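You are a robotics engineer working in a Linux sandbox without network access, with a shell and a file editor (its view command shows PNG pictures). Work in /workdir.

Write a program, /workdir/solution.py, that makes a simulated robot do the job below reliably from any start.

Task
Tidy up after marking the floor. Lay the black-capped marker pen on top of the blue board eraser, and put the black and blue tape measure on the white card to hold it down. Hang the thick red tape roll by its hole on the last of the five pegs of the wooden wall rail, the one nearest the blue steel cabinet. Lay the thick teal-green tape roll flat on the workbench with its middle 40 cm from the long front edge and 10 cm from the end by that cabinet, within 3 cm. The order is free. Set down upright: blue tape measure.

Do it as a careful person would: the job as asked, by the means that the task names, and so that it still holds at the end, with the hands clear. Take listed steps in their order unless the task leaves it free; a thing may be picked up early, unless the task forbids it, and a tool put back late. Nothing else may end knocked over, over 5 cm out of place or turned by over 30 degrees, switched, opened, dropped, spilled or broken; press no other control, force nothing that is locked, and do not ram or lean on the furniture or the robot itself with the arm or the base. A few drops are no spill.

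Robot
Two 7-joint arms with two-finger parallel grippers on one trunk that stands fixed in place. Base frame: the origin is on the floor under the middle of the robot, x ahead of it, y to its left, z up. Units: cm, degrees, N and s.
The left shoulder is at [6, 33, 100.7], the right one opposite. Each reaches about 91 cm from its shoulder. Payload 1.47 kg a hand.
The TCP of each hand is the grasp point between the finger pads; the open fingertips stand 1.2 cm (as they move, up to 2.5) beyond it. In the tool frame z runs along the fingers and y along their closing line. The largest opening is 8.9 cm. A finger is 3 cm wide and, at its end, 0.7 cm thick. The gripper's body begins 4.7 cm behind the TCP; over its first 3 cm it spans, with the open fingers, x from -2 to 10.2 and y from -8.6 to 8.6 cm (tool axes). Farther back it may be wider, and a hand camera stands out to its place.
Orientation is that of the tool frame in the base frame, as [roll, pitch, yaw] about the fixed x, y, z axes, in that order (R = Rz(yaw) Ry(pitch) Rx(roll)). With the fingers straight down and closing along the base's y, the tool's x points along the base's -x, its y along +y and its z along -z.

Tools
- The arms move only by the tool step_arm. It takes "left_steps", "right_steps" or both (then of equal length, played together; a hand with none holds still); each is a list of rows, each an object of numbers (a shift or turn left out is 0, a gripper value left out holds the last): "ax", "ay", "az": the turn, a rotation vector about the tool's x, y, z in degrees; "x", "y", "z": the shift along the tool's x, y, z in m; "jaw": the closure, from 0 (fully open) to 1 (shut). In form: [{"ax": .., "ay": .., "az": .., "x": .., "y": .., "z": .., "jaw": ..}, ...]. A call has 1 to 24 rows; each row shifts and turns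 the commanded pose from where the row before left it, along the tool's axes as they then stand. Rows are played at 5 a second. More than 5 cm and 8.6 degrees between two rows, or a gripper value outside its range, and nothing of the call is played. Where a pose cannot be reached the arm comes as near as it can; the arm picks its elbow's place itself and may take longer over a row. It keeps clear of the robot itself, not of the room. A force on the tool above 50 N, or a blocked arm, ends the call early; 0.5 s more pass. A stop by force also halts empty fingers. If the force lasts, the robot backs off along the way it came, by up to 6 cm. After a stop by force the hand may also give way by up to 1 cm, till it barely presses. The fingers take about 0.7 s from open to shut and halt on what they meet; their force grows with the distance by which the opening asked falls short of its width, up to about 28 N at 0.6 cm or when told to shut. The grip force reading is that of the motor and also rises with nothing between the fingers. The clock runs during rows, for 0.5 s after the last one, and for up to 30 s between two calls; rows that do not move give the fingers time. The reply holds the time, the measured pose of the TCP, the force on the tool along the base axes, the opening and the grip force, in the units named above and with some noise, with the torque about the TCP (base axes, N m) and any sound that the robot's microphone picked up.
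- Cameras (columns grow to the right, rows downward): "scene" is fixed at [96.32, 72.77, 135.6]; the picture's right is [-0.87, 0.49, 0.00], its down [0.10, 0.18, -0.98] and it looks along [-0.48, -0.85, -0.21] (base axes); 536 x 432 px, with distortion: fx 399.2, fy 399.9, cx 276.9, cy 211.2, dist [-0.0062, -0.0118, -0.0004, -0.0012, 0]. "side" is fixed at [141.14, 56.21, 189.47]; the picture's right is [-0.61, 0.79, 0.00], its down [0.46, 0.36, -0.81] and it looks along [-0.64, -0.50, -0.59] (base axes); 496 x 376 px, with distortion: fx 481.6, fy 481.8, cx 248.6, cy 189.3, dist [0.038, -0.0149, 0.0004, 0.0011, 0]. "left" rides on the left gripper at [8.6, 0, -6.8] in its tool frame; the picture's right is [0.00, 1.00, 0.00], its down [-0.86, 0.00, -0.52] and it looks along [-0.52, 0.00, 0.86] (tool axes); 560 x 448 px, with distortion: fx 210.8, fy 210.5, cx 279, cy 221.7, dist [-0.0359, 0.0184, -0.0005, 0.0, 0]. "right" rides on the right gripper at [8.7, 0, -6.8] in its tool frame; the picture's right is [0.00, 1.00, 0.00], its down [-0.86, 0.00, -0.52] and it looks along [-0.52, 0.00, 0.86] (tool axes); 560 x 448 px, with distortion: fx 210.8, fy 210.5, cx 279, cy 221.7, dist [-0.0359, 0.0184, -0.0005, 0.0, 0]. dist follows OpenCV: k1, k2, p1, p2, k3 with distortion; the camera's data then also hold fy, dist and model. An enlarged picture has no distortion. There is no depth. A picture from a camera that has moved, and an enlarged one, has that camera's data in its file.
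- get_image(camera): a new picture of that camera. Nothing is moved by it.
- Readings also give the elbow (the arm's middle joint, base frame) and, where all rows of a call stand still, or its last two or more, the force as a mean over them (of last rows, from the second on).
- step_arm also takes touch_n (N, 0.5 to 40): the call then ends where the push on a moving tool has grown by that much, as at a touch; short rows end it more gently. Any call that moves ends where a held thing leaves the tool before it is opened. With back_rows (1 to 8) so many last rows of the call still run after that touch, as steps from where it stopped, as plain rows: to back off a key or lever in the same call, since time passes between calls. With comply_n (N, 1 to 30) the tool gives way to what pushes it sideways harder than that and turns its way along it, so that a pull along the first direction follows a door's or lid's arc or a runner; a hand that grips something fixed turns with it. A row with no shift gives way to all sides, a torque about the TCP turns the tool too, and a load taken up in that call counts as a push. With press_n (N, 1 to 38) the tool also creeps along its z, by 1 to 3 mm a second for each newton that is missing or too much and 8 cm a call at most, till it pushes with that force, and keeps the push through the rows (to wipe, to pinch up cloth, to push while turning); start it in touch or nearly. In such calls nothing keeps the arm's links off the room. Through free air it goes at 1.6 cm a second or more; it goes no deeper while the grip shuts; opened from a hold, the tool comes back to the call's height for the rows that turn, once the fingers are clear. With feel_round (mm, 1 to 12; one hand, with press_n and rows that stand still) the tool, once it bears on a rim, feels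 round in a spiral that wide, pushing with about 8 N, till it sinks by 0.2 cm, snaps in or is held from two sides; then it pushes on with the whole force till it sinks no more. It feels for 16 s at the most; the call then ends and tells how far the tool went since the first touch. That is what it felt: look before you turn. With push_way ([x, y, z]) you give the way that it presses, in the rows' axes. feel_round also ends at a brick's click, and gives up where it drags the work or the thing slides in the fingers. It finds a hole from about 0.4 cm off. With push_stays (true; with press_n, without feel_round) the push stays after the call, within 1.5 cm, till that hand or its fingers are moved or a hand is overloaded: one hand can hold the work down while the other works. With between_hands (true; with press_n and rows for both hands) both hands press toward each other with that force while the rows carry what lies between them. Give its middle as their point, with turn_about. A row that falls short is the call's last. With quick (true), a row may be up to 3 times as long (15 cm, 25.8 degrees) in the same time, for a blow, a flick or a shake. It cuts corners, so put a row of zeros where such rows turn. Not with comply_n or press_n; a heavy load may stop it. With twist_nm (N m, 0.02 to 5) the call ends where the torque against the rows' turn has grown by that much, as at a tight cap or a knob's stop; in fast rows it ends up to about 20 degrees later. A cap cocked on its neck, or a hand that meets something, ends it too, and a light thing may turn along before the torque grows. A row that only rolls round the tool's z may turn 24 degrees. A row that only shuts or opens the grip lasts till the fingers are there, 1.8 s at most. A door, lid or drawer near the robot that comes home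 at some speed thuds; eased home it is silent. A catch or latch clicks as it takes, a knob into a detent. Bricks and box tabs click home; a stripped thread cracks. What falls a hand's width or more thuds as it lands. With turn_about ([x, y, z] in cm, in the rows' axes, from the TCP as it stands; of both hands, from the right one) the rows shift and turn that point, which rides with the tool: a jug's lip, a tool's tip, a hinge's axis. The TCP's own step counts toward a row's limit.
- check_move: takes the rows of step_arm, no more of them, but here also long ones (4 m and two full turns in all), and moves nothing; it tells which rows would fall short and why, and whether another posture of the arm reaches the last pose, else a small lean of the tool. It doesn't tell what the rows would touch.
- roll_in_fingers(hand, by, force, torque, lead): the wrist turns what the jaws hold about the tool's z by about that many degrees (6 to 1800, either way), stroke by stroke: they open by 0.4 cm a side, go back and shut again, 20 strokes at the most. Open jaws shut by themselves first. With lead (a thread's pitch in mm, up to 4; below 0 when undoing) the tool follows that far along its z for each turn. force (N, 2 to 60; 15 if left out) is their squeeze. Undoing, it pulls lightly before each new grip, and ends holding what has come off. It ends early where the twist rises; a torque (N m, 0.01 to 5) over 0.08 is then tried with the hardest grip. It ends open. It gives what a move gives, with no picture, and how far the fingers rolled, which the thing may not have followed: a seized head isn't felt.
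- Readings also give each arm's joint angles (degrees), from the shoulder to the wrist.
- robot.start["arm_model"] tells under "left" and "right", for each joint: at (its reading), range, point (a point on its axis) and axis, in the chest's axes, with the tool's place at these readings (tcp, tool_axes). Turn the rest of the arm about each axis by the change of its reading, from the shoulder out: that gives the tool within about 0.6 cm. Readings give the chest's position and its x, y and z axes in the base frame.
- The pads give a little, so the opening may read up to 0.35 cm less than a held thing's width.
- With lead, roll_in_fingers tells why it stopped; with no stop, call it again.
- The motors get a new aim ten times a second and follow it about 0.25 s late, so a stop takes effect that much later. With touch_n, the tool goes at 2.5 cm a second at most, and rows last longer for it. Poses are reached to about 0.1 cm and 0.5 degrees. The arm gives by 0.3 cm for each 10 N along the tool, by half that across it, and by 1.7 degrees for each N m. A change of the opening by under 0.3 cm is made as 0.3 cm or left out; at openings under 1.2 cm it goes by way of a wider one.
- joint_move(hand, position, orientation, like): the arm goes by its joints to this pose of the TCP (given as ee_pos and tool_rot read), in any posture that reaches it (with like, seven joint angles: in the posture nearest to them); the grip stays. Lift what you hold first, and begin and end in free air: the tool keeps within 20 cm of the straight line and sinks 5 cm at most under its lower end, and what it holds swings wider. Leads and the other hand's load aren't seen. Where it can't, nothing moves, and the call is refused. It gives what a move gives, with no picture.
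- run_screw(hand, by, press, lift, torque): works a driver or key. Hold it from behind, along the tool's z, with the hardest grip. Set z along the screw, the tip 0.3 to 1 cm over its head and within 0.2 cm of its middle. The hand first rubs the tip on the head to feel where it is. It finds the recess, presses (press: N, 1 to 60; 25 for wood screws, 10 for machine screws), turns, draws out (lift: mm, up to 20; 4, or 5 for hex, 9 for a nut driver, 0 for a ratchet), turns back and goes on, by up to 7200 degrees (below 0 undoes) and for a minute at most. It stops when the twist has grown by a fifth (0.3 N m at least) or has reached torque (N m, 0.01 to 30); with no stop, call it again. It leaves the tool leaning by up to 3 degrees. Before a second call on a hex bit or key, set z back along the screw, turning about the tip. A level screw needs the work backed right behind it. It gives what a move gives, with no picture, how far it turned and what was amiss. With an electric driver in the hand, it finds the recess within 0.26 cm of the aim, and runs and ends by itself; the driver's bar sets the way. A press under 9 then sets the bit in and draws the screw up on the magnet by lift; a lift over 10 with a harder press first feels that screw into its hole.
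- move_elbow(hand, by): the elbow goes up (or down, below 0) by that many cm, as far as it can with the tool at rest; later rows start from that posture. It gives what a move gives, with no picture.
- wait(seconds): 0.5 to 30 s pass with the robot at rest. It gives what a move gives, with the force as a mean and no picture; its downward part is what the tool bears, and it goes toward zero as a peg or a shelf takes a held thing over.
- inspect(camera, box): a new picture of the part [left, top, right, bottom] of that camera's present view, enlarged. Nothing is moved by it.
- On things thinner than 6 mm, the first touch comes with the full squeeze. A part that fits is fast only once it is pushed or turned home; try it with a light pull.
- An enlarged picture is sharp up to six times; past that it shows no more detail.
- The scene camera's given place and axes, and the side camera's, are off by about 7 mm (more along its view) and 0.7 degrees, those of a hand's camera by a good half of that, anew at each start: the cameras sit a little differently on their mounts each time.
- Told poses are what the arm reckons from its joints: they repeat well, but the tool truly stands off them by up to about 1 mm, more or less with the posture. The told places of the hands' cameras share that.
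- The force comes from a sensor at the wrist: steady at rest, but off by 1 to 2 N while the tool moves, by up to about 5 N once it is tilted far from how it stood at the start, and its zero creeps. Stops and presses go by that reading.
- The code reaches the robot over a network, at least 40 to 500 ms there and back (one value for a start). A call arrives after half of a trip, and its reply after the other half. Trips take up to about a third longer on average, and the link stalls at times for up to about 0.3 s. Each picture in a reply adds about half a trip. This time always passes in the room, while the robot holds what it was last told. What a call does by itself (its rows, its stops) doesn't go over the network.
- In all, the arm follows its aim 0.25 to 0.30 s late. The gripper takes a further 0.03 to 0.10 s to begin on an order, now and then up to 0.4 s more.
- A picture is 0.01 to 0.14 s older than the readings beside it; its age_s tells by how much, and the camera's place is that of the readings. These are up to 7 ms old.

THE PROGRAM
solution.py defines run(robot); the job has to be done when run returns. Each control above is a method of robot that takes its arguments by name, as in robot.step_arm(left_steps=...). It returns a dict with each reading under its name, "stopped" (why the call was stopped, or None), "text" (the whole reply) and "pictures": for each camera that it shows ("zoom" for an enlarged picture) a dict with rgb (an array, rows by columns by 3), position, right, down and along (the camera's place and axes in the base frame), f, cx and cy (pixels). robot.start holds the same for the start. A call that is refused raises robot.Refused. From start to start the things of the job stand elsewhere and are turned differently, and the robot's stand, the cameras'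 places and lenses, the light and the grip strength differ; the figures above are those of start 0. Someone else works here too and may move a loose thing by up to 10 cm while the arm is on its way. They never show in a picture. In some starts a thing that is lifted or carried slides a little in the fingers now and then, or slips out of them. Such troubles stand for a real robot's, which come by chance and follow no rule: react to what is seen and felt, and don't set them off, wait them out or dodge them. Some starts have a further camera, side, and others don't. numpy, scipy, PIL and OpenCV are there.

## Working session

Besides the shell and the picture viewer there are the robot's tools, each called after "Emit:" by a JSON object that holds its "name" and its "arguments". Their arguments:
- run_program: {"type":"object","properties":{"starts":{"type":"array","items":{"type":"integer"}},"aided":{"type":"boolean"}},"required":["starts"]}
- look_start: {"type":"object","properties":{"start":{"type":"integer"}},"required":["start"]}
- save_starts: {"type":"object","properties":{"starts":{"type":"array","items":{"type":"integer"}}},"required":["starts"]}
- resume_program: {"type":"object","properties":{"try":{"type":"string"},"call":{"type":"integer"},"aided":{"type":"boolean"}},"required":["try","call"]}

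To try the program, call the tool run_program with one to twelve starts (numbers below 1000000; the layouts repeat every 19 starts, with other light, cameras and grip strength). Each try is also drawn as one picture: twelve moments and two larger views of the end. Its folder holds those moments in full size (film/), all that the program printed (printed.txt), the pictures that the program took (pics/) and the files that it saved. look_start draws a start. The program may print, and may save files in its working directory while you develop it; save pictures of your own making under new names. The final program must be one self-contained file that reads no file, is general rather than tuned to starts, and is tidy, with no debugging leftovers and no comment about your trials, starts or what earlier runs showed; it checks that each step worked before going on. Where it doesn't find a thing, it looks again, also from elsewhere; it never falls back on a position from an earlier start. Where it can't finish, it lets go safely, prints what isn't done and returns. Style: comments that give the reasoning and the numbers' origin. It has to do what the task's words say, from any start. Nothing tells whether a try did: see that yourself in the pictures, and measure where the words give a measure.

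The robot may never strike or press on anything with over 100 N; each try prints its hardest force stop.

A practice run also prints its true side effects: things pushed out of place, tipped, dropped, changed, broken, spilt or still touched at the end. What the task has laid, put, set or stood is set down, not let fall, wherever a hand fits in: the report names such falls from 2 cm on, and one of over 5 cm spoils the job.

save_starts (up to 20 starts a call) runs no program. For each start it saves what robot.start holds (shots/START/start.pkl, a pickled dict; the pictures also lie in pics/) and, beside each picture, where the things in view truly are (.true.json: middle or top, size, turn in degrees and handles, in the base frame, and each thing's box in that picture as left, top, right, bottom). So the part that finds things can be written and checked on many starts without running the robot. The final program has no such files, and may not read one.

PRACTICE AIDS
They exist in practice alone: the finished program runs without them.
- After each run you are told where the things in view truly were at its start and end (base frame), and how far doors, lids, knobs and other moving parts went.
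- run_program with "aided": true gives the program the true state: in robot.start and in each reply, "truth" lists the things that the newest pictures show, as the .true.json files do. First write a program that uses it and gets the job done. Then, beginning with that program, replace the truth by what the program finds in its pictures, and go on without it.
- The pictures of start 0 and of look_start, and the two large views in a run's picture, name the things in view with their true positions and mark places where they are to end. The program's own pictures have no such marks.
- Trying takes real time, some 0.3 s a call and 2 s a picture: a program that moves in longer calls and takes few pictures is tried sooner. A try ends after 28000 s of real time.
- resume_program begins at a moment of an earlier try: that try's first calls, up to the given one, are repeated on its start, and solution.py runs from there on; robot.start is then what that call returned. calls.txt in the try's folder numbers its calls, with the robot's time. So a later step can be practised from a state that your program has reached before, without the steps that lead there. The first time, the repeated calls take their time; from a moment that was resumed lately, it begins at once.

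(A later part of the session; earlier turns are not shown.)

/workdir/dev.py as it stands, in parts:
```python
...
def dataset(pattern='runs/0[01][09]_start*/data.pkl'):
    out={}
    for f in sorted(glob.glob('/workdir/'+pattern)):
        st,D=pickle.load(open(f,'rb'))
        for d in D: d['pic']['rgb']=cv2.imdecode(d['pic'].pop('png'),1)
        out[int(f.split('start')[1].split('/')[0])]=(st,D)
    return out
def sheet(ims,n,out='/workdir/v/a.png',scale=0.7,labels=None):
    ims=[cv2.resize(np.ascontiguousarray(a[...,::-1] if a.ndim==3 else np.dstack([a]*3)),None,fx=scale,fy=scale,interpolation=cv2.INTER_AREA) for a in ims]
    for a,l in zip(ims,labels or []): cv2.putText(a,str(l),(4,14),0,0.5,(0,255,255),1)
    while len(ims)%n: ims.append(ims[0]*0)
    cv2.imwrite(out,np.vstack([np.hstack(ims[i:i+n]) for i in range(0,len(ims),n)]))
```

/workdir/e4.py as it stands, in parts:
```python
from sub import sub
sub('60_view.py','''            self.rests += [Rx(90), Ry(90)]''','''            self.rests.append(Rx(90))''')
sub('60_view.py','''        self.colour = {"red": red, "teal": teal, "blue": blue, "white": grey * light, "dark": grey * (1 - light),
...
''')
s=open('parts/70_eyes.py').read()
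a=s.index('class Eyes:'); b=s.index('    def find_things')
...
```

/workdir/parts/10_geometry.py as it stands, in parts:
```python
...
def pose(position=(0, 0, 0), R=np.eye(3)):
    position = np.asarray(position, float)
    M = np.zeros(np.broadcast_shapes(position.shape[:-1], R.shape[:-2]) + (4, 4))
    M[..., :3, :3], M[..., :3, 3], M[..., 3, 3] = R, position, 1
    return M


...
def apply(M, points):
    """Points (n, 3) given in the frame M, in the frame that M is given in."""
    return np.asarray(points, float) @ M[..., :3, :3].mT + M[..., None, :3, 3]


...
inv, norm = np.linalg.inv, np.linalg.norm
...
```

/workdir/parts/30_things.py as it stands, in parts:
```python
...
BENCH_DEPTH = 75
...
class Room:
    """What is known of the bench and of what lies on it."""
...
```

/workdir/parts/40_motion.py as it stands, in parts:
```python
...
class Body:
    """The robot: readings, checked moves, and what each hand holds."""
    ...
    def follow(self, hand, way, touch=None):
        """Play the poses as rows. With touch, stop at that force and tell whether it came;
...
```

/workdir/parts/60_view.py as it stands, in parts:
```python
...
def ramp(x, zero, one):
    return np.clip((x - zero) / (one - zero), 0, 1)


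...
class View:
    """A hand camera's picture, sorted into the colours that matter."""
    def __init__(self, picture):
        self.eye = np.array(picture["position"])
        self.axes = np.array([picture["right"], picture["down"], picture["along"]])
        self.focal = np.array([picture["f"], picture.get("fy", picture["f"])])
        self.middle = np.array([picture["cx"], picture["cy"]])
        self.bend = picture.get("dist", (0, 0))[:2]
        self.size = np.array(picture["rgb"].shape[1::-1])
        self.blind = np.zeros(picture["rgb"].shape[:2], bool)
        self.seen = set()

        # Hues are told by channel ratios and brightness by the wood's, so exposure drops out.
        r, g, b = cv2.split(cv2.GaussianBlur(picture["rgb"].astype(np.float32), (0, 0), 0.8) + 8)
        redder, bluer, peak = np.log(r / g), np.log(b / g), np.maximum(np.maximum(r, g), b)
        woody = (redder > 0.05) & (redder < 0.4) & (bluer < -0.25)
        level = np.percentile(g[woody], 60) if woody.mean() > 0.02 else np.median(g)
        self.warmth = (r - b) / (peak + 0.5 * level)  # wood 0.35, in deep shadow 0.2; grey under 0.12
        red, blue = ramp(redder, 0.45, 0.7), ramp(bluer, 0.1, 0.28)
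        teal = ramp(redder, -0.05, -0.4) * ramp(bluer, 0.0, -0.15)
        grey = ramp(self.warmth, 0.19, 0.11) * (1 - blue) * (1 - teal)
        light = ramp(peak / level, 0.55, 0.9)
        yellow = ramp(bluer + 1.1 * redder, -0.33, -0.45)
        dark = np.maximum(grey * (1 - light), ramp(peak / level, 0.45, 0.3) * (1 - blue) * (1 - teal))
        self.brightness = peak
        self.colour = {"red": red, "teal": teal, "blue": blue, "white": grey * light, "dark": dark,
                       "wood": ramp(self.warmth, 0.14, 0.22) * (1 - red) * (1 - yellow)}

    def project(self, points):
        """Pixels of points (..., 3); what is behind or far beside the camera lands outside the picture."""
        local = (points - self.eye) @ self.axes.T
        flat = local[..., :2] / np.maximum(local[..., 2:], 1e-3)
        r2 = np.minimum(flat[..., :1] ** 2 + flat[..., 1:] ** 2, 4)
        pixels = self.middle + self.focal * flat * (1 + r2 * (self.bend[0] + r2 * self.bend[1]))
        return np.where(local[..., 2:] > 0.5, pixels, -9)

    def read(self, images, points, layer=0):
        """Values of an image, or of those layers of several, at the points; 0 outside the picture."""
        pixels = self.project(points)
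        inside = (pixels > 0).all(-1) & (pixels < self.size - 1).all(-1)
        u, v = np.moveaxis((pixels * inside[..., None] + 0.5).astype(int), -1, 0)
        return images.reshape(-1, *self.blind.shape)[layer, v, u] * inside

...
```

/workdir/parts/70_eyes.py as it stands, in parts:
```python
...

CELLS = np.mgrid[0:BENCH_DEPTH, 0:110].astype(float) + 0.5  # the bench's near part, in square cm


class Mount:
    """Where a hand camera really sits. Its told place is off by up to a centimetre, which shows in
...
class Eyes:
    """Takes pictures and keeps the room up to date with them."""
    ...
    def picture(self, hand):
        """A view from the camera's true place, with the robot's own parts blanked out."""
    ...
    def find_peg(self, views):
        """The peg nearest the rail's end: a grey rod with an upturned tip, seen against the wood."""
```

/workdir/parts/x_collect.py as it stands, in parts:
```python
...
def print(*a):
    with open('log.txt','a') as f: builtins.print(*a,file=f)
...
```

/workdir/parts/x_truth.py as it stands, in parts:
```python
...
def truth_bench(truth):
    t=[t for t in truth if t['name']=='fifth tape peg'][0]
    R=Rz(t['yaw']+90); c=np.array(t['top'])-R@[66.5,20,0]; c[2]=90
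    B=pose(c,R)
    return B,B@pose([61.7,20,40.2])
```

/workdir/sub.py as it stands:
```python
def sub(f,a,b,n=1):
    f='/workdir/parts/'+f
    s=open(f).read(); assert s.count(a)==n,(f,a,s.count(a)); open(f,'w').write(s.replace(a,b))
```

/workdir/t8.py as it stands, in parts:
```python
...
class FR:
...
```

```bash
cd /workdir && cat parts/80_job.py parts/x_truth.py parts/x_collect.py dev.py sub.py t8.py t2.py
```

```text
# ---------------------------------------------------------------------------------------------
# The job
# ---------------------------------------------------------------------------------------------

class Job:
    def __init__(self, robot):
        self.room = Room()
        self.body = Body(robot, self.room)
        self.plan = Planner(self.body)
        self.eyes = Eyes(self.body)
        self.set_down = set()  # things that the hand itself has let go at their goals
        self.viewed_from = []

    def look(self, target, sights, cost, distance):
        """A picture of the target, from somewhere else than those that did not help."""
        hand, q = self.plan.viewpoint(target, sights, cost, distance, self.viewed_from[-6:])
        self.body.travel(hand, q)
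        if self.body.opening(hand) < WIDEST - 0.5:
            self.body.set_opening(hand, WIDEST)
        view = self.eyes.look(hand)
        return view

    def look_down(self, target, distance=38):
        way, lean = np.vstack([[0, 0], grid(range(0, 360, 45), (15, 30))]).T
        return self.look(target, Rz(way) @ Ry(180 - lean), (lean / 13) ** 2, distance)

    def look_at_wall(self, target, from_left):
        """A level look, from that many degrees left of straight ahead."""
        off = np.array([0, -8, 8, -16, 16])
        return self.look(target, self.room.bench[:3, :3] @ Rz(off - from_left) @ Ry(90), (off / 6) ** 2, 29)

    def find_bench(self):
        """From high above, at first straight ahead of the robot."""
        for ahead, left in ((48, 15), (45, -5), (45, 35), (35, 15), (60, 15)):
            self.look_down(np.array([ahead, left, TOP]), 55)
            if self.room.bench is not None:
                return
        raise Trouble("the workbench's corner was not found")

    def find_things(self, names, places=()):
        """Look at the given places, then over the bench, until these things are seen."""
        more = [self.room.on_bench(x, y) for x, y in ((25, 22), (22, 45), (42, 15), (12, 8), (45, 45), (30, 70))]
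        for place in [*places, *more]:
            if all(name in self.room.things for name in names):
                return
            self.look_down(place)
        missing = [name for name in names if name not in self.room.things]
        if missing:
            raise Trouble("not found: " + ", ".join(missing))

    def find_peg(self):
        views = [self.look_at_wall(self.room.on_bench(66, 20, 40), side) for side in (0,25,-25)]
        self.eyes.find_peg(views)

    def in_place(self, name):
        things = self.room.things
        if name not in things or name in BEARER and BEARER[name] not in things:
            return False
        at = things[name]
        if name == "red roll":
            x, y, z = (inv(self.room.peg) @ at)[:3, 3]
            return x > 0 and abs(y) < 2.5 and abs(z + HOLE) < 2.5
        level = half_height(name, at) < HALF[name][2] + 0.6 and at[2, 2] > 0.9
        if name == "teal roll":
            return level and norm(at[:3, 3] - self.room.on_bench(*TEAL_SPOT, HALF[name][2])) < 2.2
        bearer = HALF[BEARER[name]]
        offset = (inv(things[BEARER[name]]) @ at)[:3, 3] - (bearer + HALF[name]) * UP
        return level and (np.abs(offset) < [3.0, bearer[1] - 1.0, 1.0]).all()

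    def take(self, name, goals):
        body, things, grips = self.body, self.room.things, GRIPS[name]
        cost, hand, i = self.plan.choose(name, things[name], goals)
        if hand is None:
            raise Trouble(f"no grip reaches the {name} and its goal")
        arm, planned = body.arms[hand], things[name]
        body.travel(hand, arm.posture(hover_over(arm, planned @ grips.tool[i]))[0])
        body.set_opening(hand, WIDEST)
        if name not in self.eyes.look(hand).seen or norm(things[name][:3, 3] - planned[:3, 3]) > 2.5:
            raise Trouble(f"the {name} is no longer where it was")
        cost = self.plan.grip_costs(hand, name, things[name])
        if not np.isfinite(cost[i]):
            raise Trouble(f"the {name} needs another grip")
        planned = things[name]
        grip = planned @ grips.tool[i]
        above = hover_over(arm, grip)
        body.glide(hand, above)
        body.set_opening(hand, grips.opening[i])
        try:
            if body.glide(hand, grip, touch=6):
                raise Trouble(f"the fingers met something on the way to the {name}")
            # It may have been moved while the hand came down.
            if name not in self.eyes.look(hand).seen or norm(things[name][:3, 3] - planned[:3, 3]) > 1.0:
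                raise Trouble(f"the {name} is not between the fingers")
            body.set_opening(hand, 0)
            if abs(body.opening(hand) - grips.width[i]) > 0.6:
                body.set_opening(hand, grips.opening[i])
                raise Trouble(f"the fingers did not close on the {name} as planned")
        except Trouble:
            body.glide(hand, above)
            raise
        in_hand = inv(body.tool(hand)) @ things.pop(name)
        in_hand[1, 3] = inv(grips.tool[i])[1, 3]  # the pads have centred it
        body.held[hand] = (name, in_hand, body.opening(hand))
        self.set_down.discard(name)
        body.glide(hand, hover_over(arm, grip, LIFT), row=1.5)
        return hand

    def best_goal(self, hand, goals, first_pose):
        """Of the goals that the held thing can be brought to, a good one that needs little turning."""
        name, in_hand, width = self.body.held[hand]
        cost = self.plan.put_costs(hand, name, inv(in_hand), width, *goals)
        if not np.isfinite(cost).any():
            raise Trouble(f"the {name} cannot be brought to its goal as it is held")
        q = self.body.arms[hand].posture(first_pose(goals[0], inv(in_hand)))[0]
        best = np.nanargmin(cost + np.abs(q - self.body.joints(hand)).max(1) / 100)
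        return goals[0][best], q[best]

    def lower_and_let_go(self, hand, rest):
        """Come down to the tool pose at which the thing should rest, and on until it is felt to."""
        body = self.body
        name, in_hand, width = body.held[hand]
        if not body.glide(hand, shifted(rest, 1.5 * UP), touch=4) \
                and not body.glide(hand, shifted(rest, -1.5 * UP), row=0.15, touch=3):
            raise Trouble(f"nothing was felt under the {name}")
        if body.tool(hand)[2, 3] > rest[2, 3] + 2.0:
            raise Trouble(f"something is in the way of the {name}")
        del body.held[hand]
        self.room.things[name] = body.tool(hand) @ in_hand
        body.set_opening(hand, min(width + 2, WIDEST))

    def put(self, hand, goals):
        """Set the held thing down; goals() gives the choices as the room is known just then."""
        body, arm = self.body, self.body.arms[hand]
        name = body.held[hand][0]
        for attempt in range(4):
            goal, q = self.best_goal(hand, goals(), lambda goal, grip: hover_over(arm, goal @ grip, LIFT))
            if attempt and norm(arm.tool_at(q)[:3, 3] - body.tool(hand)[:3, 3]) < 2 \
                    and angle_between(arm.tool_at(q), body.tool(hand)) < 25:
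                break
            body.travel(hand, q)
            self.eyes.look(hand)
        rest = goal @ inv(body.held[hand][1])
        body.glide(hand, hover_over(arm, rest, LIFT))
        self.lower_and_let_go(hand, rest)
        body.glide(hand, hover_over(arm, body.tool(hand)), row=2)
        body.set_opening(hand, WIDEST)
        self.eyes.look(hand)

    def hang(self, hand):
        body, name = self.body, "red roll"
        for attempt in range(2):
            goal, q = self.best_goal(hand, self.plan.goals(name), lambda *held: self.plan.hanging_way(*held)[0])
            if not attempt:
                body.travel(hand, q)
                self.eyes.look(hand)  # the roll may have slid as it was tipped up
        away, before, inside, rest = self.plan.hanging_way(goal, inv(body.held[hand][1]))
        body.glide(hand, away)
        body.glide(hand, before)
        try:
            # A touch in the last 2 cm is the peg's tip, already through the hole, on the gripper.
            if body.glide(hand, inside, touch=5) and norm(body.tool(hand)[:3, 3] - inside[:3, 3]) > 2:
                raise Trouble("the red roll missed the peg")
            self.lower_and_let_go(hand, rest)
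        except Trouble:
            body.glide(hand, shifted(body.tool(hand), (inside[2, 3] - body.tool(hand)[2, 3]) * UP), touch=8)
            body.glide(hand, away)
            self.room.peg = None
            raise
        body.glide(hand, body.tool(hand) @ pose([0, 0, -6]), row=1.5)
        body.glide(hand, shifted(body.tool(hand), -11 * self.room.peg[:3, 0]))
        body.set_opening(hand, WIDEST)
        self.eyes.look(hand)

    def move(self, name):
        hand = self.take(name, self.plan.goals(name))
        if name == "red roll":
            self.hang(hand)
        else:
            self.put(hand, lambda: self.plan.goals(name))
        self.set_down.add(name)


def truth_things(truth):
    out={}
    for t in truth:
        n={'marker pen':'marker','board eraser':'eraser','tape measure':'tape measure','index card':'card'}.get(t['name'])
        if t['name']=='floor tape roll': n='red roll' if max(t['size'])>11.3 else 'teal roll'
        if n: out[n]=pose(t['centre'],Rz(t['yaw']+(90 if n=='eraser' else 0)))
    return out
def truth_bench(truth):
    t=[t for t in truth if t['name']=='fifth tape peg'][0]
    R=Rz(t['yaw']+90); c=np.array(t['top'])-R@[66.5,20,0]; c[2]=90
    B=pose(c,R)
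    return B,B@pose([61.7,20,40.2])
import builtins,pickle
def print(*a):
    with open('log.txt','a') as f: builtins.print(*a,file=f)
class V: pass
DATA=[]
class Eyes:
    def __init__(s,body): s.body=body; s.room=body.room; s.tag='survey'; s.truth=body.robot.start['truth']
    def look(s,hand):
        import inspect as I
        r=s.body.robot.get_image(camera=hand); p=dict(r['pictures'][hand]); p['png']=cv2.imencode('.png',p.pop('rgb'))[1]
        rd={k:v for k,v in s.body.reading.items() if k not in('pictures','truth','arm_model')}
        tag='/'.join(f.function for f in I.stack()[1:3][::-1])
        DATA.append(dict(pic=p,hand=hand,reading=rd,held=dict(s.body.held),truth=r['truth'],tag=tag,things=dict(s.room.things)))
        T=truth_things(r['truth']); v=V(); v.eye=np.array(p['position']); v.seen=set(T)
        if s.room.bench is None: s.room.bench,s.peg=truth_bench(s.truth); s.room.things.update(truth_things(s.truth))
        for n,M in T.items():
            if any(n==h[0] for h in s.body.held.values()): continue
            t=[t for t in r['truth'] if list(truth_things([t]))==[n]][0]
            if n in s.room.things and norm(s.room.things[n][:3,3]-M[:3,3])>1: print('  moved',n,s.room.things[n][:3,3],M[:3,3])
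            if t['tilt']>20 and n!='marker':
                if n=='red roll' and M[2,3]>115: M=pose(M[:3,3],s.room.things[n][:3,:3])
                else: print('  TIPPED',t); s.bad=True
            s.room.things[n]=M
        print(f"{rd['time_s']:.0f}s",tag,hand,s.body.tool(hand)[:3,3],s.body.joints(hand).round())
        return v
    def find_peg(s,views): s.room.peg=s.peg
def run(robot):
    np.set_printoptions(precision=1,suppress=True,linewidth=170)
    job=Job(robot); room=job.room
    try:
        job.find_bench()
        job.look_down(room.on_bench(25,22),45)
        job.find_peg()
        for name in GRIPS:
            for k in range(3):
                try: job.move(name); print(name,'in place:',job.in_place(name)); break
                except Trouble as e:
                    print('  TROUBLE',e)
                    if job.body.held: return
                    job.look_down(room.on_bench(25,22))
                    if hasattr(job.eyes,'bad'): job.look_down(room.things[name][:3,3],25); return
        job.look_down(room.on_bench(25,22)); job.look_at_wall(room.on_bench(66,20,38),10)
        for h in HANDS: job.body.park(h)
    finally:
        st={k:v for k,v in robot.start.items() if k!='pictures'}
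        pickle.dump((st,DATA),open('data.pkl','wb'))
import pickle,json,glob,time
import numpy as np
for f in sorted(glob.glob('/workdir/parts/[0-9]*.py')): exec(compile(open(f).read(),f,'exec'))
exec(open('/workdir/parts/x_truth.py').read())
np.set_printoptions(precision=1,suppress=True,linewidth=170)
def load(s):
    d=pickle.load(open(f'/workdir/shots/{s}/start.pkl','rb'))
    d['truth']=[t for f in glob.glob(f'/workdir/shots/{s}/pics/*.true.json') for t in json.load(open(f))['things']]
    return d
class Fake:
    def __init__(s,d): s.start=d
def dataset(pattern='runs/0[01][09]_start*/data.pkl'):
    out={}
    for f in sorted(glob.glob('/workdir/'+pattern)):
        st,D=pickle.load(open(f,'rb'))
        for d in D: d['pic']['rgb']=cv2.imdecode(d['pic'].pop('png'),1)
        out[int(f.split('start')[1].split('/')[0])]=(st,D)
    return out
def sheet(ims,n,out='/workdir/v/a.png',scale=0.7,labels=None):
    ims=[cv2.resize(np.ascontiguousarray(a[...,::-1] if a.ndim==3 else np.dstack([a]*3)),None,fx=scale,fy=scale,interpolation=cv2.INTER_AREA) for a in ims]
    for a,l in zip(ims,labels or []): cv2.putText(a,str(l),(4,14),0,0.5,(0,255,255),1)
    while len(ims)%n: ims.append(ims[0]*0)
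    cv2.imwrite(out,np.vstack([np.hstack(ims[i:i+n]) for i in range(0,len(ims),n)]))
def sub(f,a,b,n=1):
    f='/workdir/parts/'+f
    s=open(f).read(); assert s.count(a)==n,(f,a,s.count(a)); open(f,'w').write(s.replace(a,b))
import sys
exec(open('dev.py').read())
class FR:
    def __init__(s,st): s.start=st
    def get_image(s,camera): return {'pictures':{camera:s.d['pic']}}
def err(n,M,T):
    e=M[:3,3]-T[:3,3]; a=(heading(M[:3,0])-heading(T[:3,0])+90)%180-90
    return e,(0 if n in ROLLS else a)
def overlay(v,im,things):
    im=im.copy(); im[v.blind]//=2
    for n,M in things.items():
        m=v.outline(apply(M,LOOKS[n].points)).astype(np.uint8); cv2.drawContours(im,cv2.findContours(m,0,1)[0],-1,(255,0,255) if n in v.seen else (0,255,255),1)
    return im
def replay(s,st,D,show=(),verbose=True):
    room=Room(); fr=FR(st); body=Body(fr,room); eyes=Eyes(body); B,P=truth_bench(st['truth']); last=[]; ims=[]; stats=[]; TT=truth_things(st['truth'])
    for k,d in enumerate(D):
        fr.d=d; body.reading=d['reading']; prev=dict(body.held); body.held=dict(d['held']); h=d['hand']
        for hh,x in body.held.items(): room.things.pop(x[0],None)
        for hh,x in prev.items():
            if hh not in body.held: room.things[x[0]]=d['things'][x[0]]; eyes.doubt.pop(x[0],None)
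        t=time.time(); v=eyes.look(h); t=time.time()-t; TT.update(truth_things(d['truth']))
        if k<2:
            L=None if room.bench is None else inv(B)@room.bench
            if k==1: print(s,k,'bench',None if L is None else (L[:2,3].round(2).tolist(),round(float(heading(L[:3,0])),2)),'found',len(room.things),f'{t:.1f}s')
        o=[]
        for n in LOOKS:
            if n in room.things and n in TT:
                e,a=err(n,room.things[n],TT[n]); stats.append((n,d['tag'],k,norm(e),abs(a),n in v.seen))
                if norm(e)>0.8 or abs(a)>8 or (room.things[n][2,2]<.9 and TT[n][2,3]<110): o.append(f"{n} e={e} a={a:.0f} up={room.things[n][2,2]:.0f} {'seen' if n in v.seen else ''}")
            elif k>0 and not any(x[0]==n for x in body.held.values()): o.append(n+' MISSING')
        for hh,x in body.held.items():
            if x[0] in ROLLS:
                e=(body.tool(hh)@x[1])[:3,3]-TT[x[0]][:3,3]
                if verbose or norm(e)>0.7: o.append(f'held {x[0]} e={e} tilt {angle_between(x[1],d["held"][hh][1]):.0f}')
        new=[x for x in o if x.replace('seen','') not in last]; last=[x.replace('seen','') for x in o]
        if new: print(s,k,d['tag'][-9:],*new,sep=' | ')
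        if k in show: ims.append(overlay(v,d['pic']['rgb'],room.things))
    return ims,stats,eyes
if __name__=='__main__':
    S=dataset(); A=[]
    for s in ([int(a) for a in sys.argv[1:]] or S):
        t=time.time(); ims,stats,eyes=replay(s,*S[s],verbose=False); A+=stats; print('   ',s,'clutter',len(eyes.room.clutter),eyes.room.clutter[eyes.room.clutter[:,1]<48].tolist()[:6],round(time.time()-t))
    for n in LOOKS:
        x=np.array([a[3:5] for a in A if a[0]==n and a[5]]); print(n,len(x),np.percentile(x,(50,90,100),axis=0).T.round(2).tolist())
exec(open('dev.py').read())
for s in range(19):
    d=load(s); room=Room(); room.things=truth_things(d['truth']); room.bench,room.peg=truth_bench(d['truth'])
    b=Body(Fake(d),room); P=Planner(b); o=[]; t=time.time()
    for n in ('red roll','tape measure','teal roll','marker'):
        gl=P.goals(n); c,h,i=P.choose(n,room.things[n],gl)
        if h is None: o.append(f'{n}: NONE'); room.things.pop(n); continue
        G=GRIPS[n]; cs=P.put_costs(h,n,G.tool[i],G.width[i],*gl); j=cs.argmin()
        tilt=np.degrees(np.arccos(-G.tool[i][2,2]))
        o.append(f'{n[:4]} {h[0]} c={c:.1f} tilt={tilt:.0f} w={G.width[i]:.1f} g={gl[1][j]:.1f}')
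        room.things[n]=gl[0][j]
    print(s,' | '.join(o),round(time.time()-t,1))
```

```bash
cd /workdir && ls runs && cat > v1.py <<'E'
exec(open('dev.py').read())
S=dataset()
print(list(S))
ims=[];lab=[]
for s in (11,12,24):
    for k in (0,1,2,3):
        ims.append(S[s][1][k]['pic']['rgb']); lab.append(f'{s}/{k}')
sheet(ims,4,scale=0.75,labels=lab)
E
python v1.py
```

```text
002_start2
003_start0
004_start0
005_start0
006_start1
006_start10
006_start15
006_start17
006_start18
006_start2
006_start3
006_start4
006_start5
006_start6
006_start8
006_start9
008_start8
009_start12
009_start7
010_start11
010_start12
010_start13
010_start14
010_start16
010_start24
010_start26
010_start27
010_start3
010_start34
010_start36
010_start37
011_start16
012_start16
[12, 7, 11, 13, 14, 16, 24, 26, 27, 3, 34, 36, 37]
```

View /workdir/v/a.png

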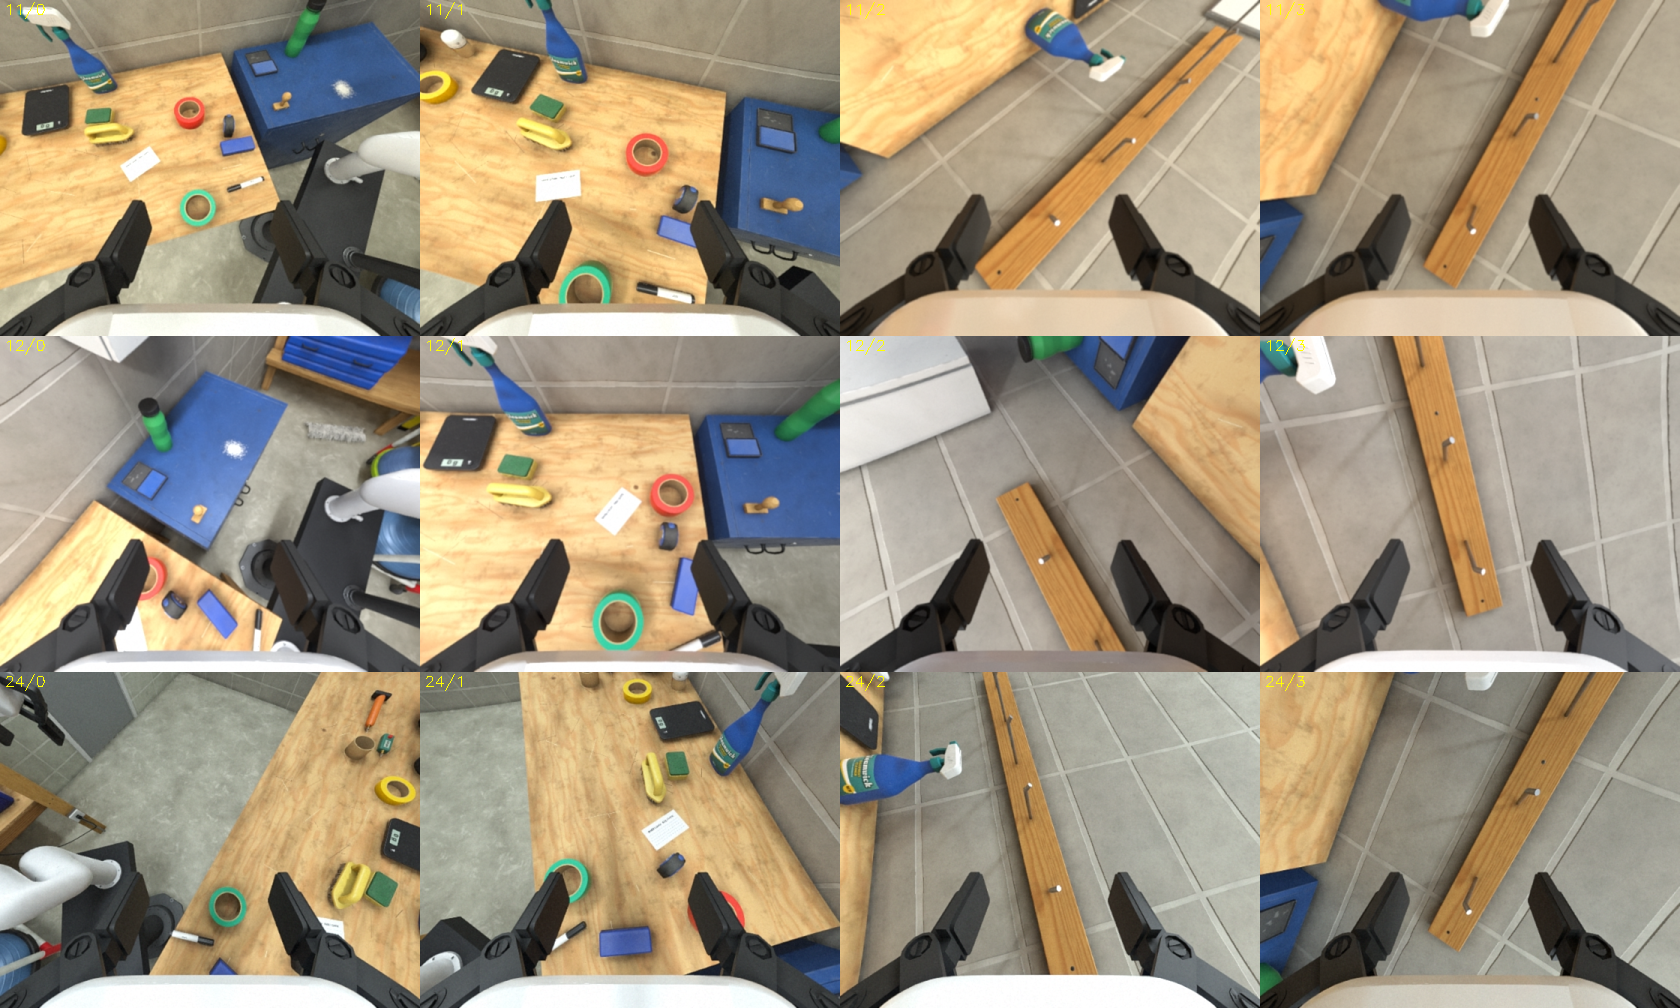

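```bash
cd /workdir && cat > v1.py <<'E'
exec(open('dev.py').read())
S=dataset()
ims=[];lab=[]
for s,(st,D) in S.items():
    B,P=truth_bench(st['truth'])
    for k,d in enumerate(D):
        if 'find_peg' in d['tag']:
            v=View(d['pic']); c=v.project(apply(P,[[2,0,0.5]]))[0].astype(int)
            im=cv2.copyMakeBorder(d['pic']['rgb'],60,60,60,60,0)[c[1]+15:c[1]+105,c[0]+15:c[0]+105].copy()
            im=cv2.resize(im,None,fx=2,fy=2,interpolation=cv2.INTER_CUBIC)
            for p in v.project(apply(P,[[-1.2,0,1.2],[0,0,0],[11.3,0,0]])): cv2.circle(im,tuple(((p-c+45+.5)*2).astype(int).tolist()),1,(255,0,255),-1)
            ims.append(im); lab.append(f'{s}/{k}')
sheet(ims,9,scale=1,labels=lab)
E
python v1.py
```

```text
Traceback (most recent call last):
  File "/workdir/v1.py", line 13, in <module>
    sheet(ims,9,scale=1,labels=lab)
    ~~~~~^^^^^^^^^^^^^^^^^^^^^^^^^^
  File "<string>", line 23, in sheet
ValueError: need at least one array to concatenate
```

View /workdir/v/a.png

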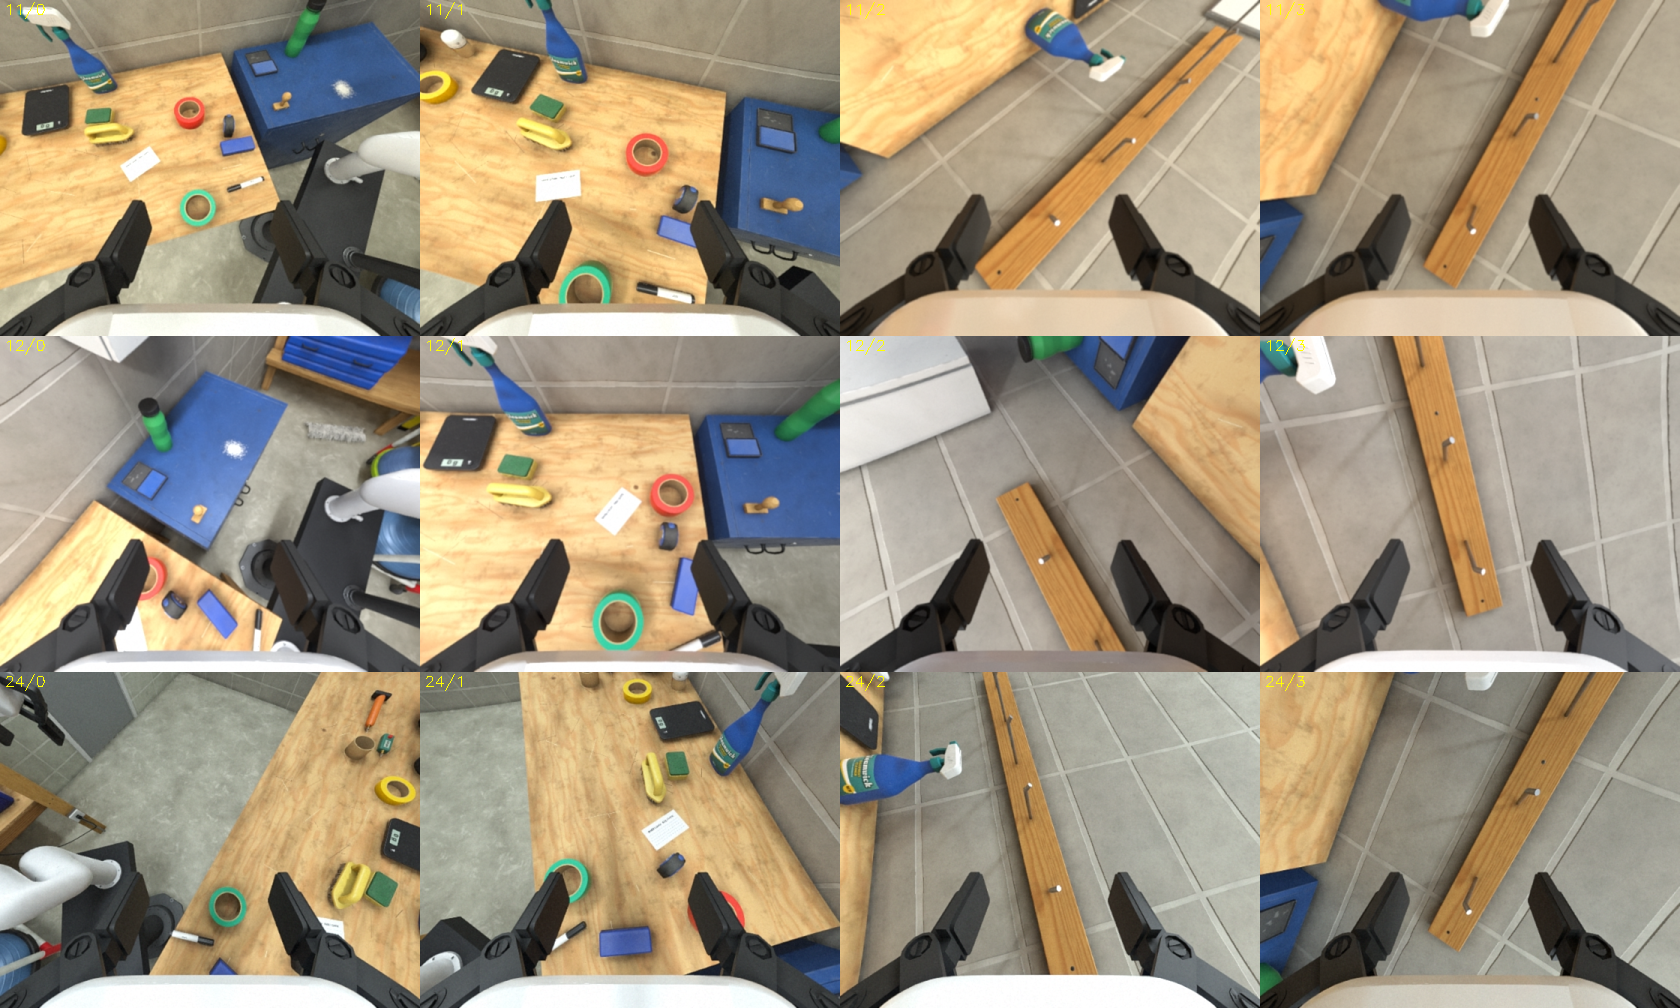

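```bash
cd /workdir && sed -i "s/if 'find_peg' in d\['tag'\]:/if 'wall' in d['tag'] and k<8:/" v1.py && python v1.py
```

```text
(no output)
```

View /workdir/v/a.png

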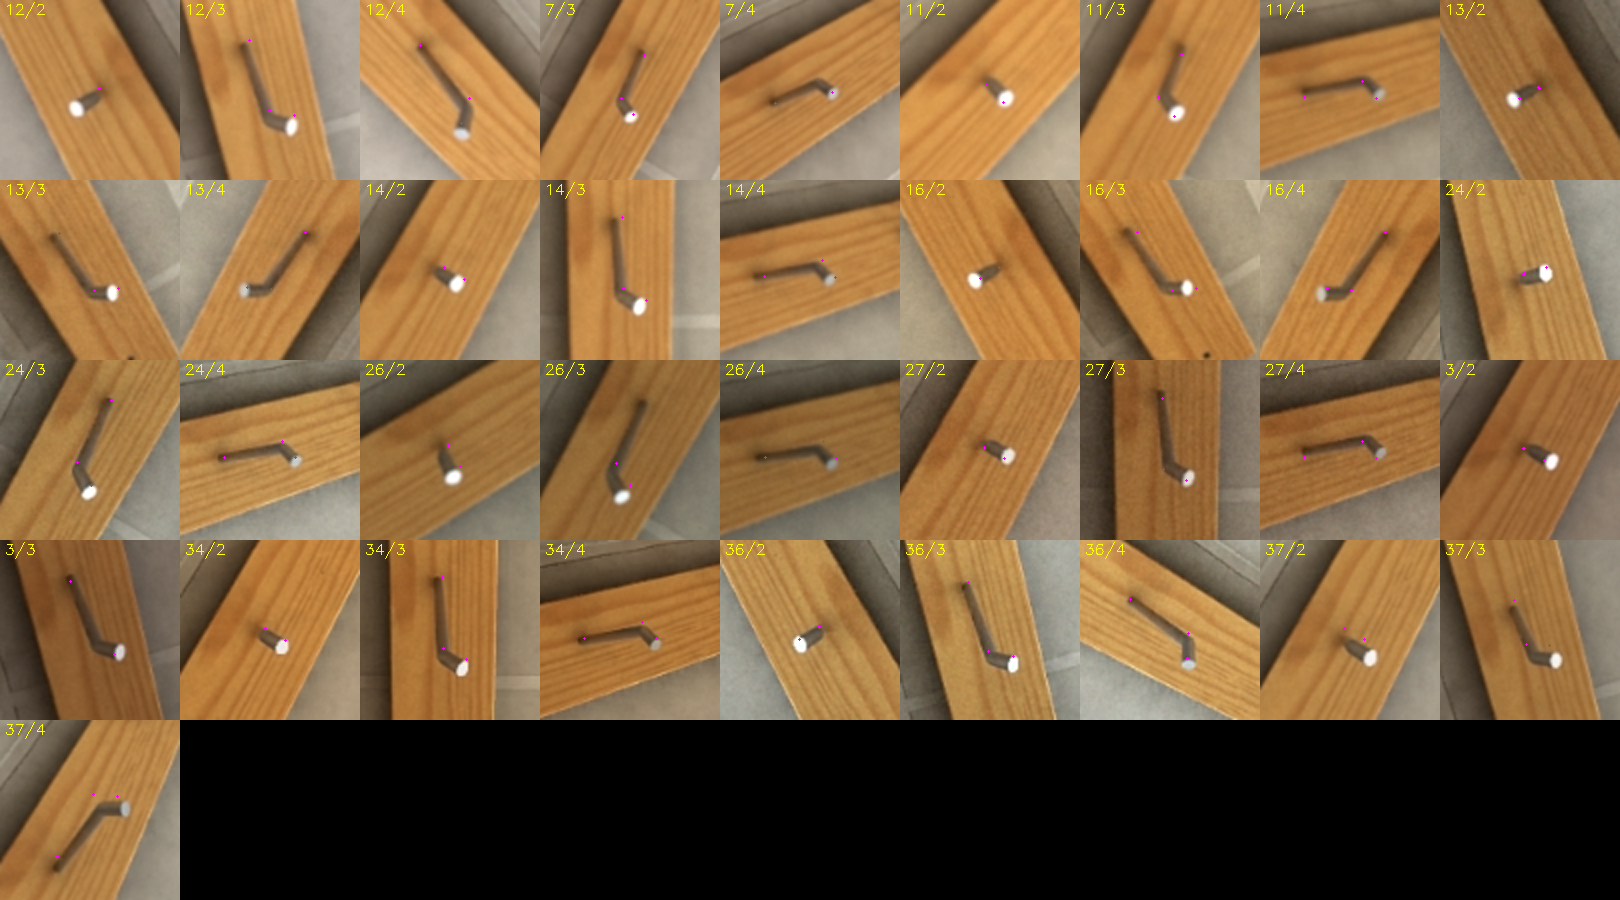

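```bash
cd /workdir && cat > e5.py <<'E'
from sub import sub
sub('70_eyes.py','''        """The peg nearest the rail's end: a grey rod with an upturned tip, seen against the wood."""
''','''        """The rail's last peg: a dark rod with a pale, upturned end, in all of these views."""
        def standing_out(view, channel, full):
            plane = np.ascontiguousarray(view.rgb[..., channel])
            ratio = np.log((plane + 8.0) / (cv2.medianBlur(plane, 21) + 8.0))
            return cv2.GaussianBlur(ramp(ratio, 0, full) * ~view.blind, (0, 0), 1.5)

        def along(bends, offsets):
            return apply(self.room.bench, bends[:, None] + offsets)

        def merit(images, bends, offsets):
            return np.array([view.read(image, along(bends, offsets)).mean(1) for view, image in zip(views, images)])

        # Against the orange wood the rod is darkest in red, and its end brightest in blue.
        rods, ends = ([standing_out(view, *cue) for view in views] for cue in ((0, -0.5), (2, 0.7)))
        bends = np.mgrid[BENCH_DEPTH - 20:BENCH_DEPTH - 7:0.35, -5:50:0.35, 25:55:0.35].reshape(3, -1).T
        bends = bends[merit(ends, bends, PEG[:1]).min(0) > 0.15]
        end, rod = merit(ends, bends, PEG[:1]), merit(rods, bends, PEG[1:])
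        good = rod.min(0) > 0.3
        if not good.any():
            return
        bends, fit = bends[good], (end + rod).mean(0)[good]
        last = bends[:, 1] < bends[:, 1].min() + 3
        bend = np.average(bends[last], axis=0, weights=np.maximum(fit[last] - 0.85 * fit[last].max(), 0))
        # It is the last one only if the rail's wood gives way to the wall before another could follow.
        face = along(bend[None], [[BENCH_DEPTH - 2 - bend[0], -by, 0] for by in (7, PEG_SPACING - 1)])[0]
        if any(view.read(~view.blind, face).all() and np.diff(view.read(view.warmth, face))[0] < -0.12 for view in views):
            self.room.peg = self.room.bench @ pose(bend)
''')
sub('70_eyes.py','''CELLS = np.mgrid[0:BENCH_DEPTH, 0:110].astype(float) + 0.5  # the bench's near part, in square cm
''','''CELLS = np.mgrid[0:BENCH_DEPTH, 0:110].astype(float) + 0.5  # the bench's near part, in square cm
PEG = np.array([[-1.3, 0, 1.3], [-0.4, 0, 0.4]] + [[x, 0, 0] for x in range(0, 10, 2)])  # its end, then its rod
PEG_SPACING = 23
''')
sub('60_view.py','''        self.eye = np.array(picture["position"])
''','''        self.rgb, self.eye = picture["rgb"], np.array(picture["position"])
''')
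E
python e5.py && cat > t12.py <<'E'
exec(open('t8.py').read().split("if __name__")[0])
S=dataset()
for s,(st,D) in S.items():
    room=Room(); fr=FR(st); body=Body(fr,room); eyes=Eyes(body); B,P=truth_bench(st['truth']); room.bench=B; vs=[]
    for k,d in enumerate(D[:7]):
        fr.d=d; body.reading=d['reading']; v=eyes.picture(d['hand'])
        if 'wall' in d['tag']: vs.append(v)
    o=[]
    for sel in (vs,vs[:2],vs[1:]):
        room.peg=None; t=time.time(); eyes.find_peg(sel); o.append(None if room.peg is None else (inv(P)@room.peg)[:3,3].round(2).tolist())
    print(s,o,round(time.time()-t,1))
E
python t12.py
```

```text
12 [[-0.0, -0.04, -0.15], [0.09, -0.05, -0.15], [0.01, -0.01, -0.15]] 0.2
7 [None, None, None] 0.1
11 [None, None, None] 0.2
13 [[0.03, -0.18, -0.13], [0.49, -0.33, -0.01], [0.03, -0.09, -0.15]] 0.2
14 [None, None, None] 0.2
16 [[0.24, 0.11, -0.15], [0.91, -0.11, -0.15], [0.3, 0.26, -0.15]] 0.2
24 [None, None, None] 0.2
26 [None, None, None] 0.2
27 [[0.11, 0.02, -0.15], None, None] 0.2
3 [None, None, None] 0.1
34 [None, None, None] 0.2
36 [[-0.02, -0.07, -0.15], [0.25, -0.12, -0.15], [-0.04, 0.03, -0.15]] 0.3
37 [[-0.14, -0.15, -0.07], None, [-0.17, -0.06, -0.1]] 0.2
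```

```bash
cd /workdir && cat > t13.py <<'E'
exec(open('t8.py').read().split("if __name__")[0])
S=dataset(); np.set_printoptions(precision=2)
def standing_out(view, channel, full):
    plane = np.ascontiguousarray(view.rgb[..., channel])
    ratio = np.log((plane + 8.0) / (cv2.medianBlur(plane, 21) + 8.0))
    return cv2.GaussianBlur(ramp(ratio, 0, full) * ~view.blind, (0, 0), 1.5)
for s,(st,D) in S.items():
    room=Room(); fr=FR(st); body=Body(fr,room); eyes=Eyes(body); B,P=truth_bench(st['truth']); room.bench=B; o=[]
    for k,d in enumerate(D[:7]):
        fr.d=d; body.reading=d['reading']; v=eyes.picture(d['hand'])
        if 'wall' in d['tag']:
            f=apply(P,[[11.3,-7,0],[11.3,-22,0]])
            o.append((v.read(standing_out(v,2,.7),apply(P,PEG[:1])).mean().round(2).item(),v.read(standing_out(v,0,-.5),apply(P,PEG[1:])).mean().round(2).item(),v.read(~v.blind,f).all().item(),v.read(v.warmth,f).astype(float).round(2).tolist()))
    print(s,*[f'{a:.2f} {b:.2f} {c} {d} |' for a,b,c,d in o])
E
python t13.py
```

```text
12 0.97 0.68 True [0.39, 0.06] | 0.87 0.69 False [0.24, 0.06] | 0.84 0.80 True [0.39, 0.06] |
7 0.72 0.64 False [0.4, 0.09] | 0.75 0.70 False [0.39, 0.1] |
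11 0.90 0.74 False [0.41, 0.16] | 0.94 0.62 False [0.42, 0.2] | 0.80 0.72 False [0.41, 0.1] |
13 0.84 0.47 True [0.39, 0.09] | 0.93 0.74 True [0.34, 0.1] | 0.73 0.73 True [0.43, 0.1] |
14 0.70 0.80 False [0.4, 0.12] | 0.73 0.71 False [0.28, 0.12] | 0.70 0.72 False [0.4, 0.1] |
16 0.92 0.83 True [0.44, 0.15] | 0.59 0.62 True [0.44, 0.15] | 0.77 0.77 True [0.47, 0.17] |
24 0.95 0.79 False [0.4, 0.0] | 0.93 0.77 False [0.31, 0.04] | 0.66 0.79 False [0.37, 0.05] |
26 0.93 0.82 False [0.39, 0.01] | 0.87 0.75 False [0.28, 0.07] | 0.54 0.67 False [0.38, 0.07] |
27 0.83 0.87 False [0.43, 0.15] | 0.76 0.72 False [0.43, 0.14] | 0.67 0.72 False [0.41, 0.12] |
3 0.97 0.79 False [0.42, 0.12] | 0.91 0.71 False [0.44, 0.13] |
34 0.96 0.72 False [0.45, 0.18] | 0.73 0.78 False [0.37, 0.18] | 0.79 0.72 False [0.44, 0.16] |
36 0.91 0.86 True [0.36, 0.03] | 0.74 0.80 False [0.28, 0.02] | 0.74 0.76 True [0.37, 0.03] |
37 0.93 0.67 False [0.39, 0.12] | 0.80 0.68 True [0.43, 0.08] | 0.84 0.76 False [0.39, 0.0] |
```

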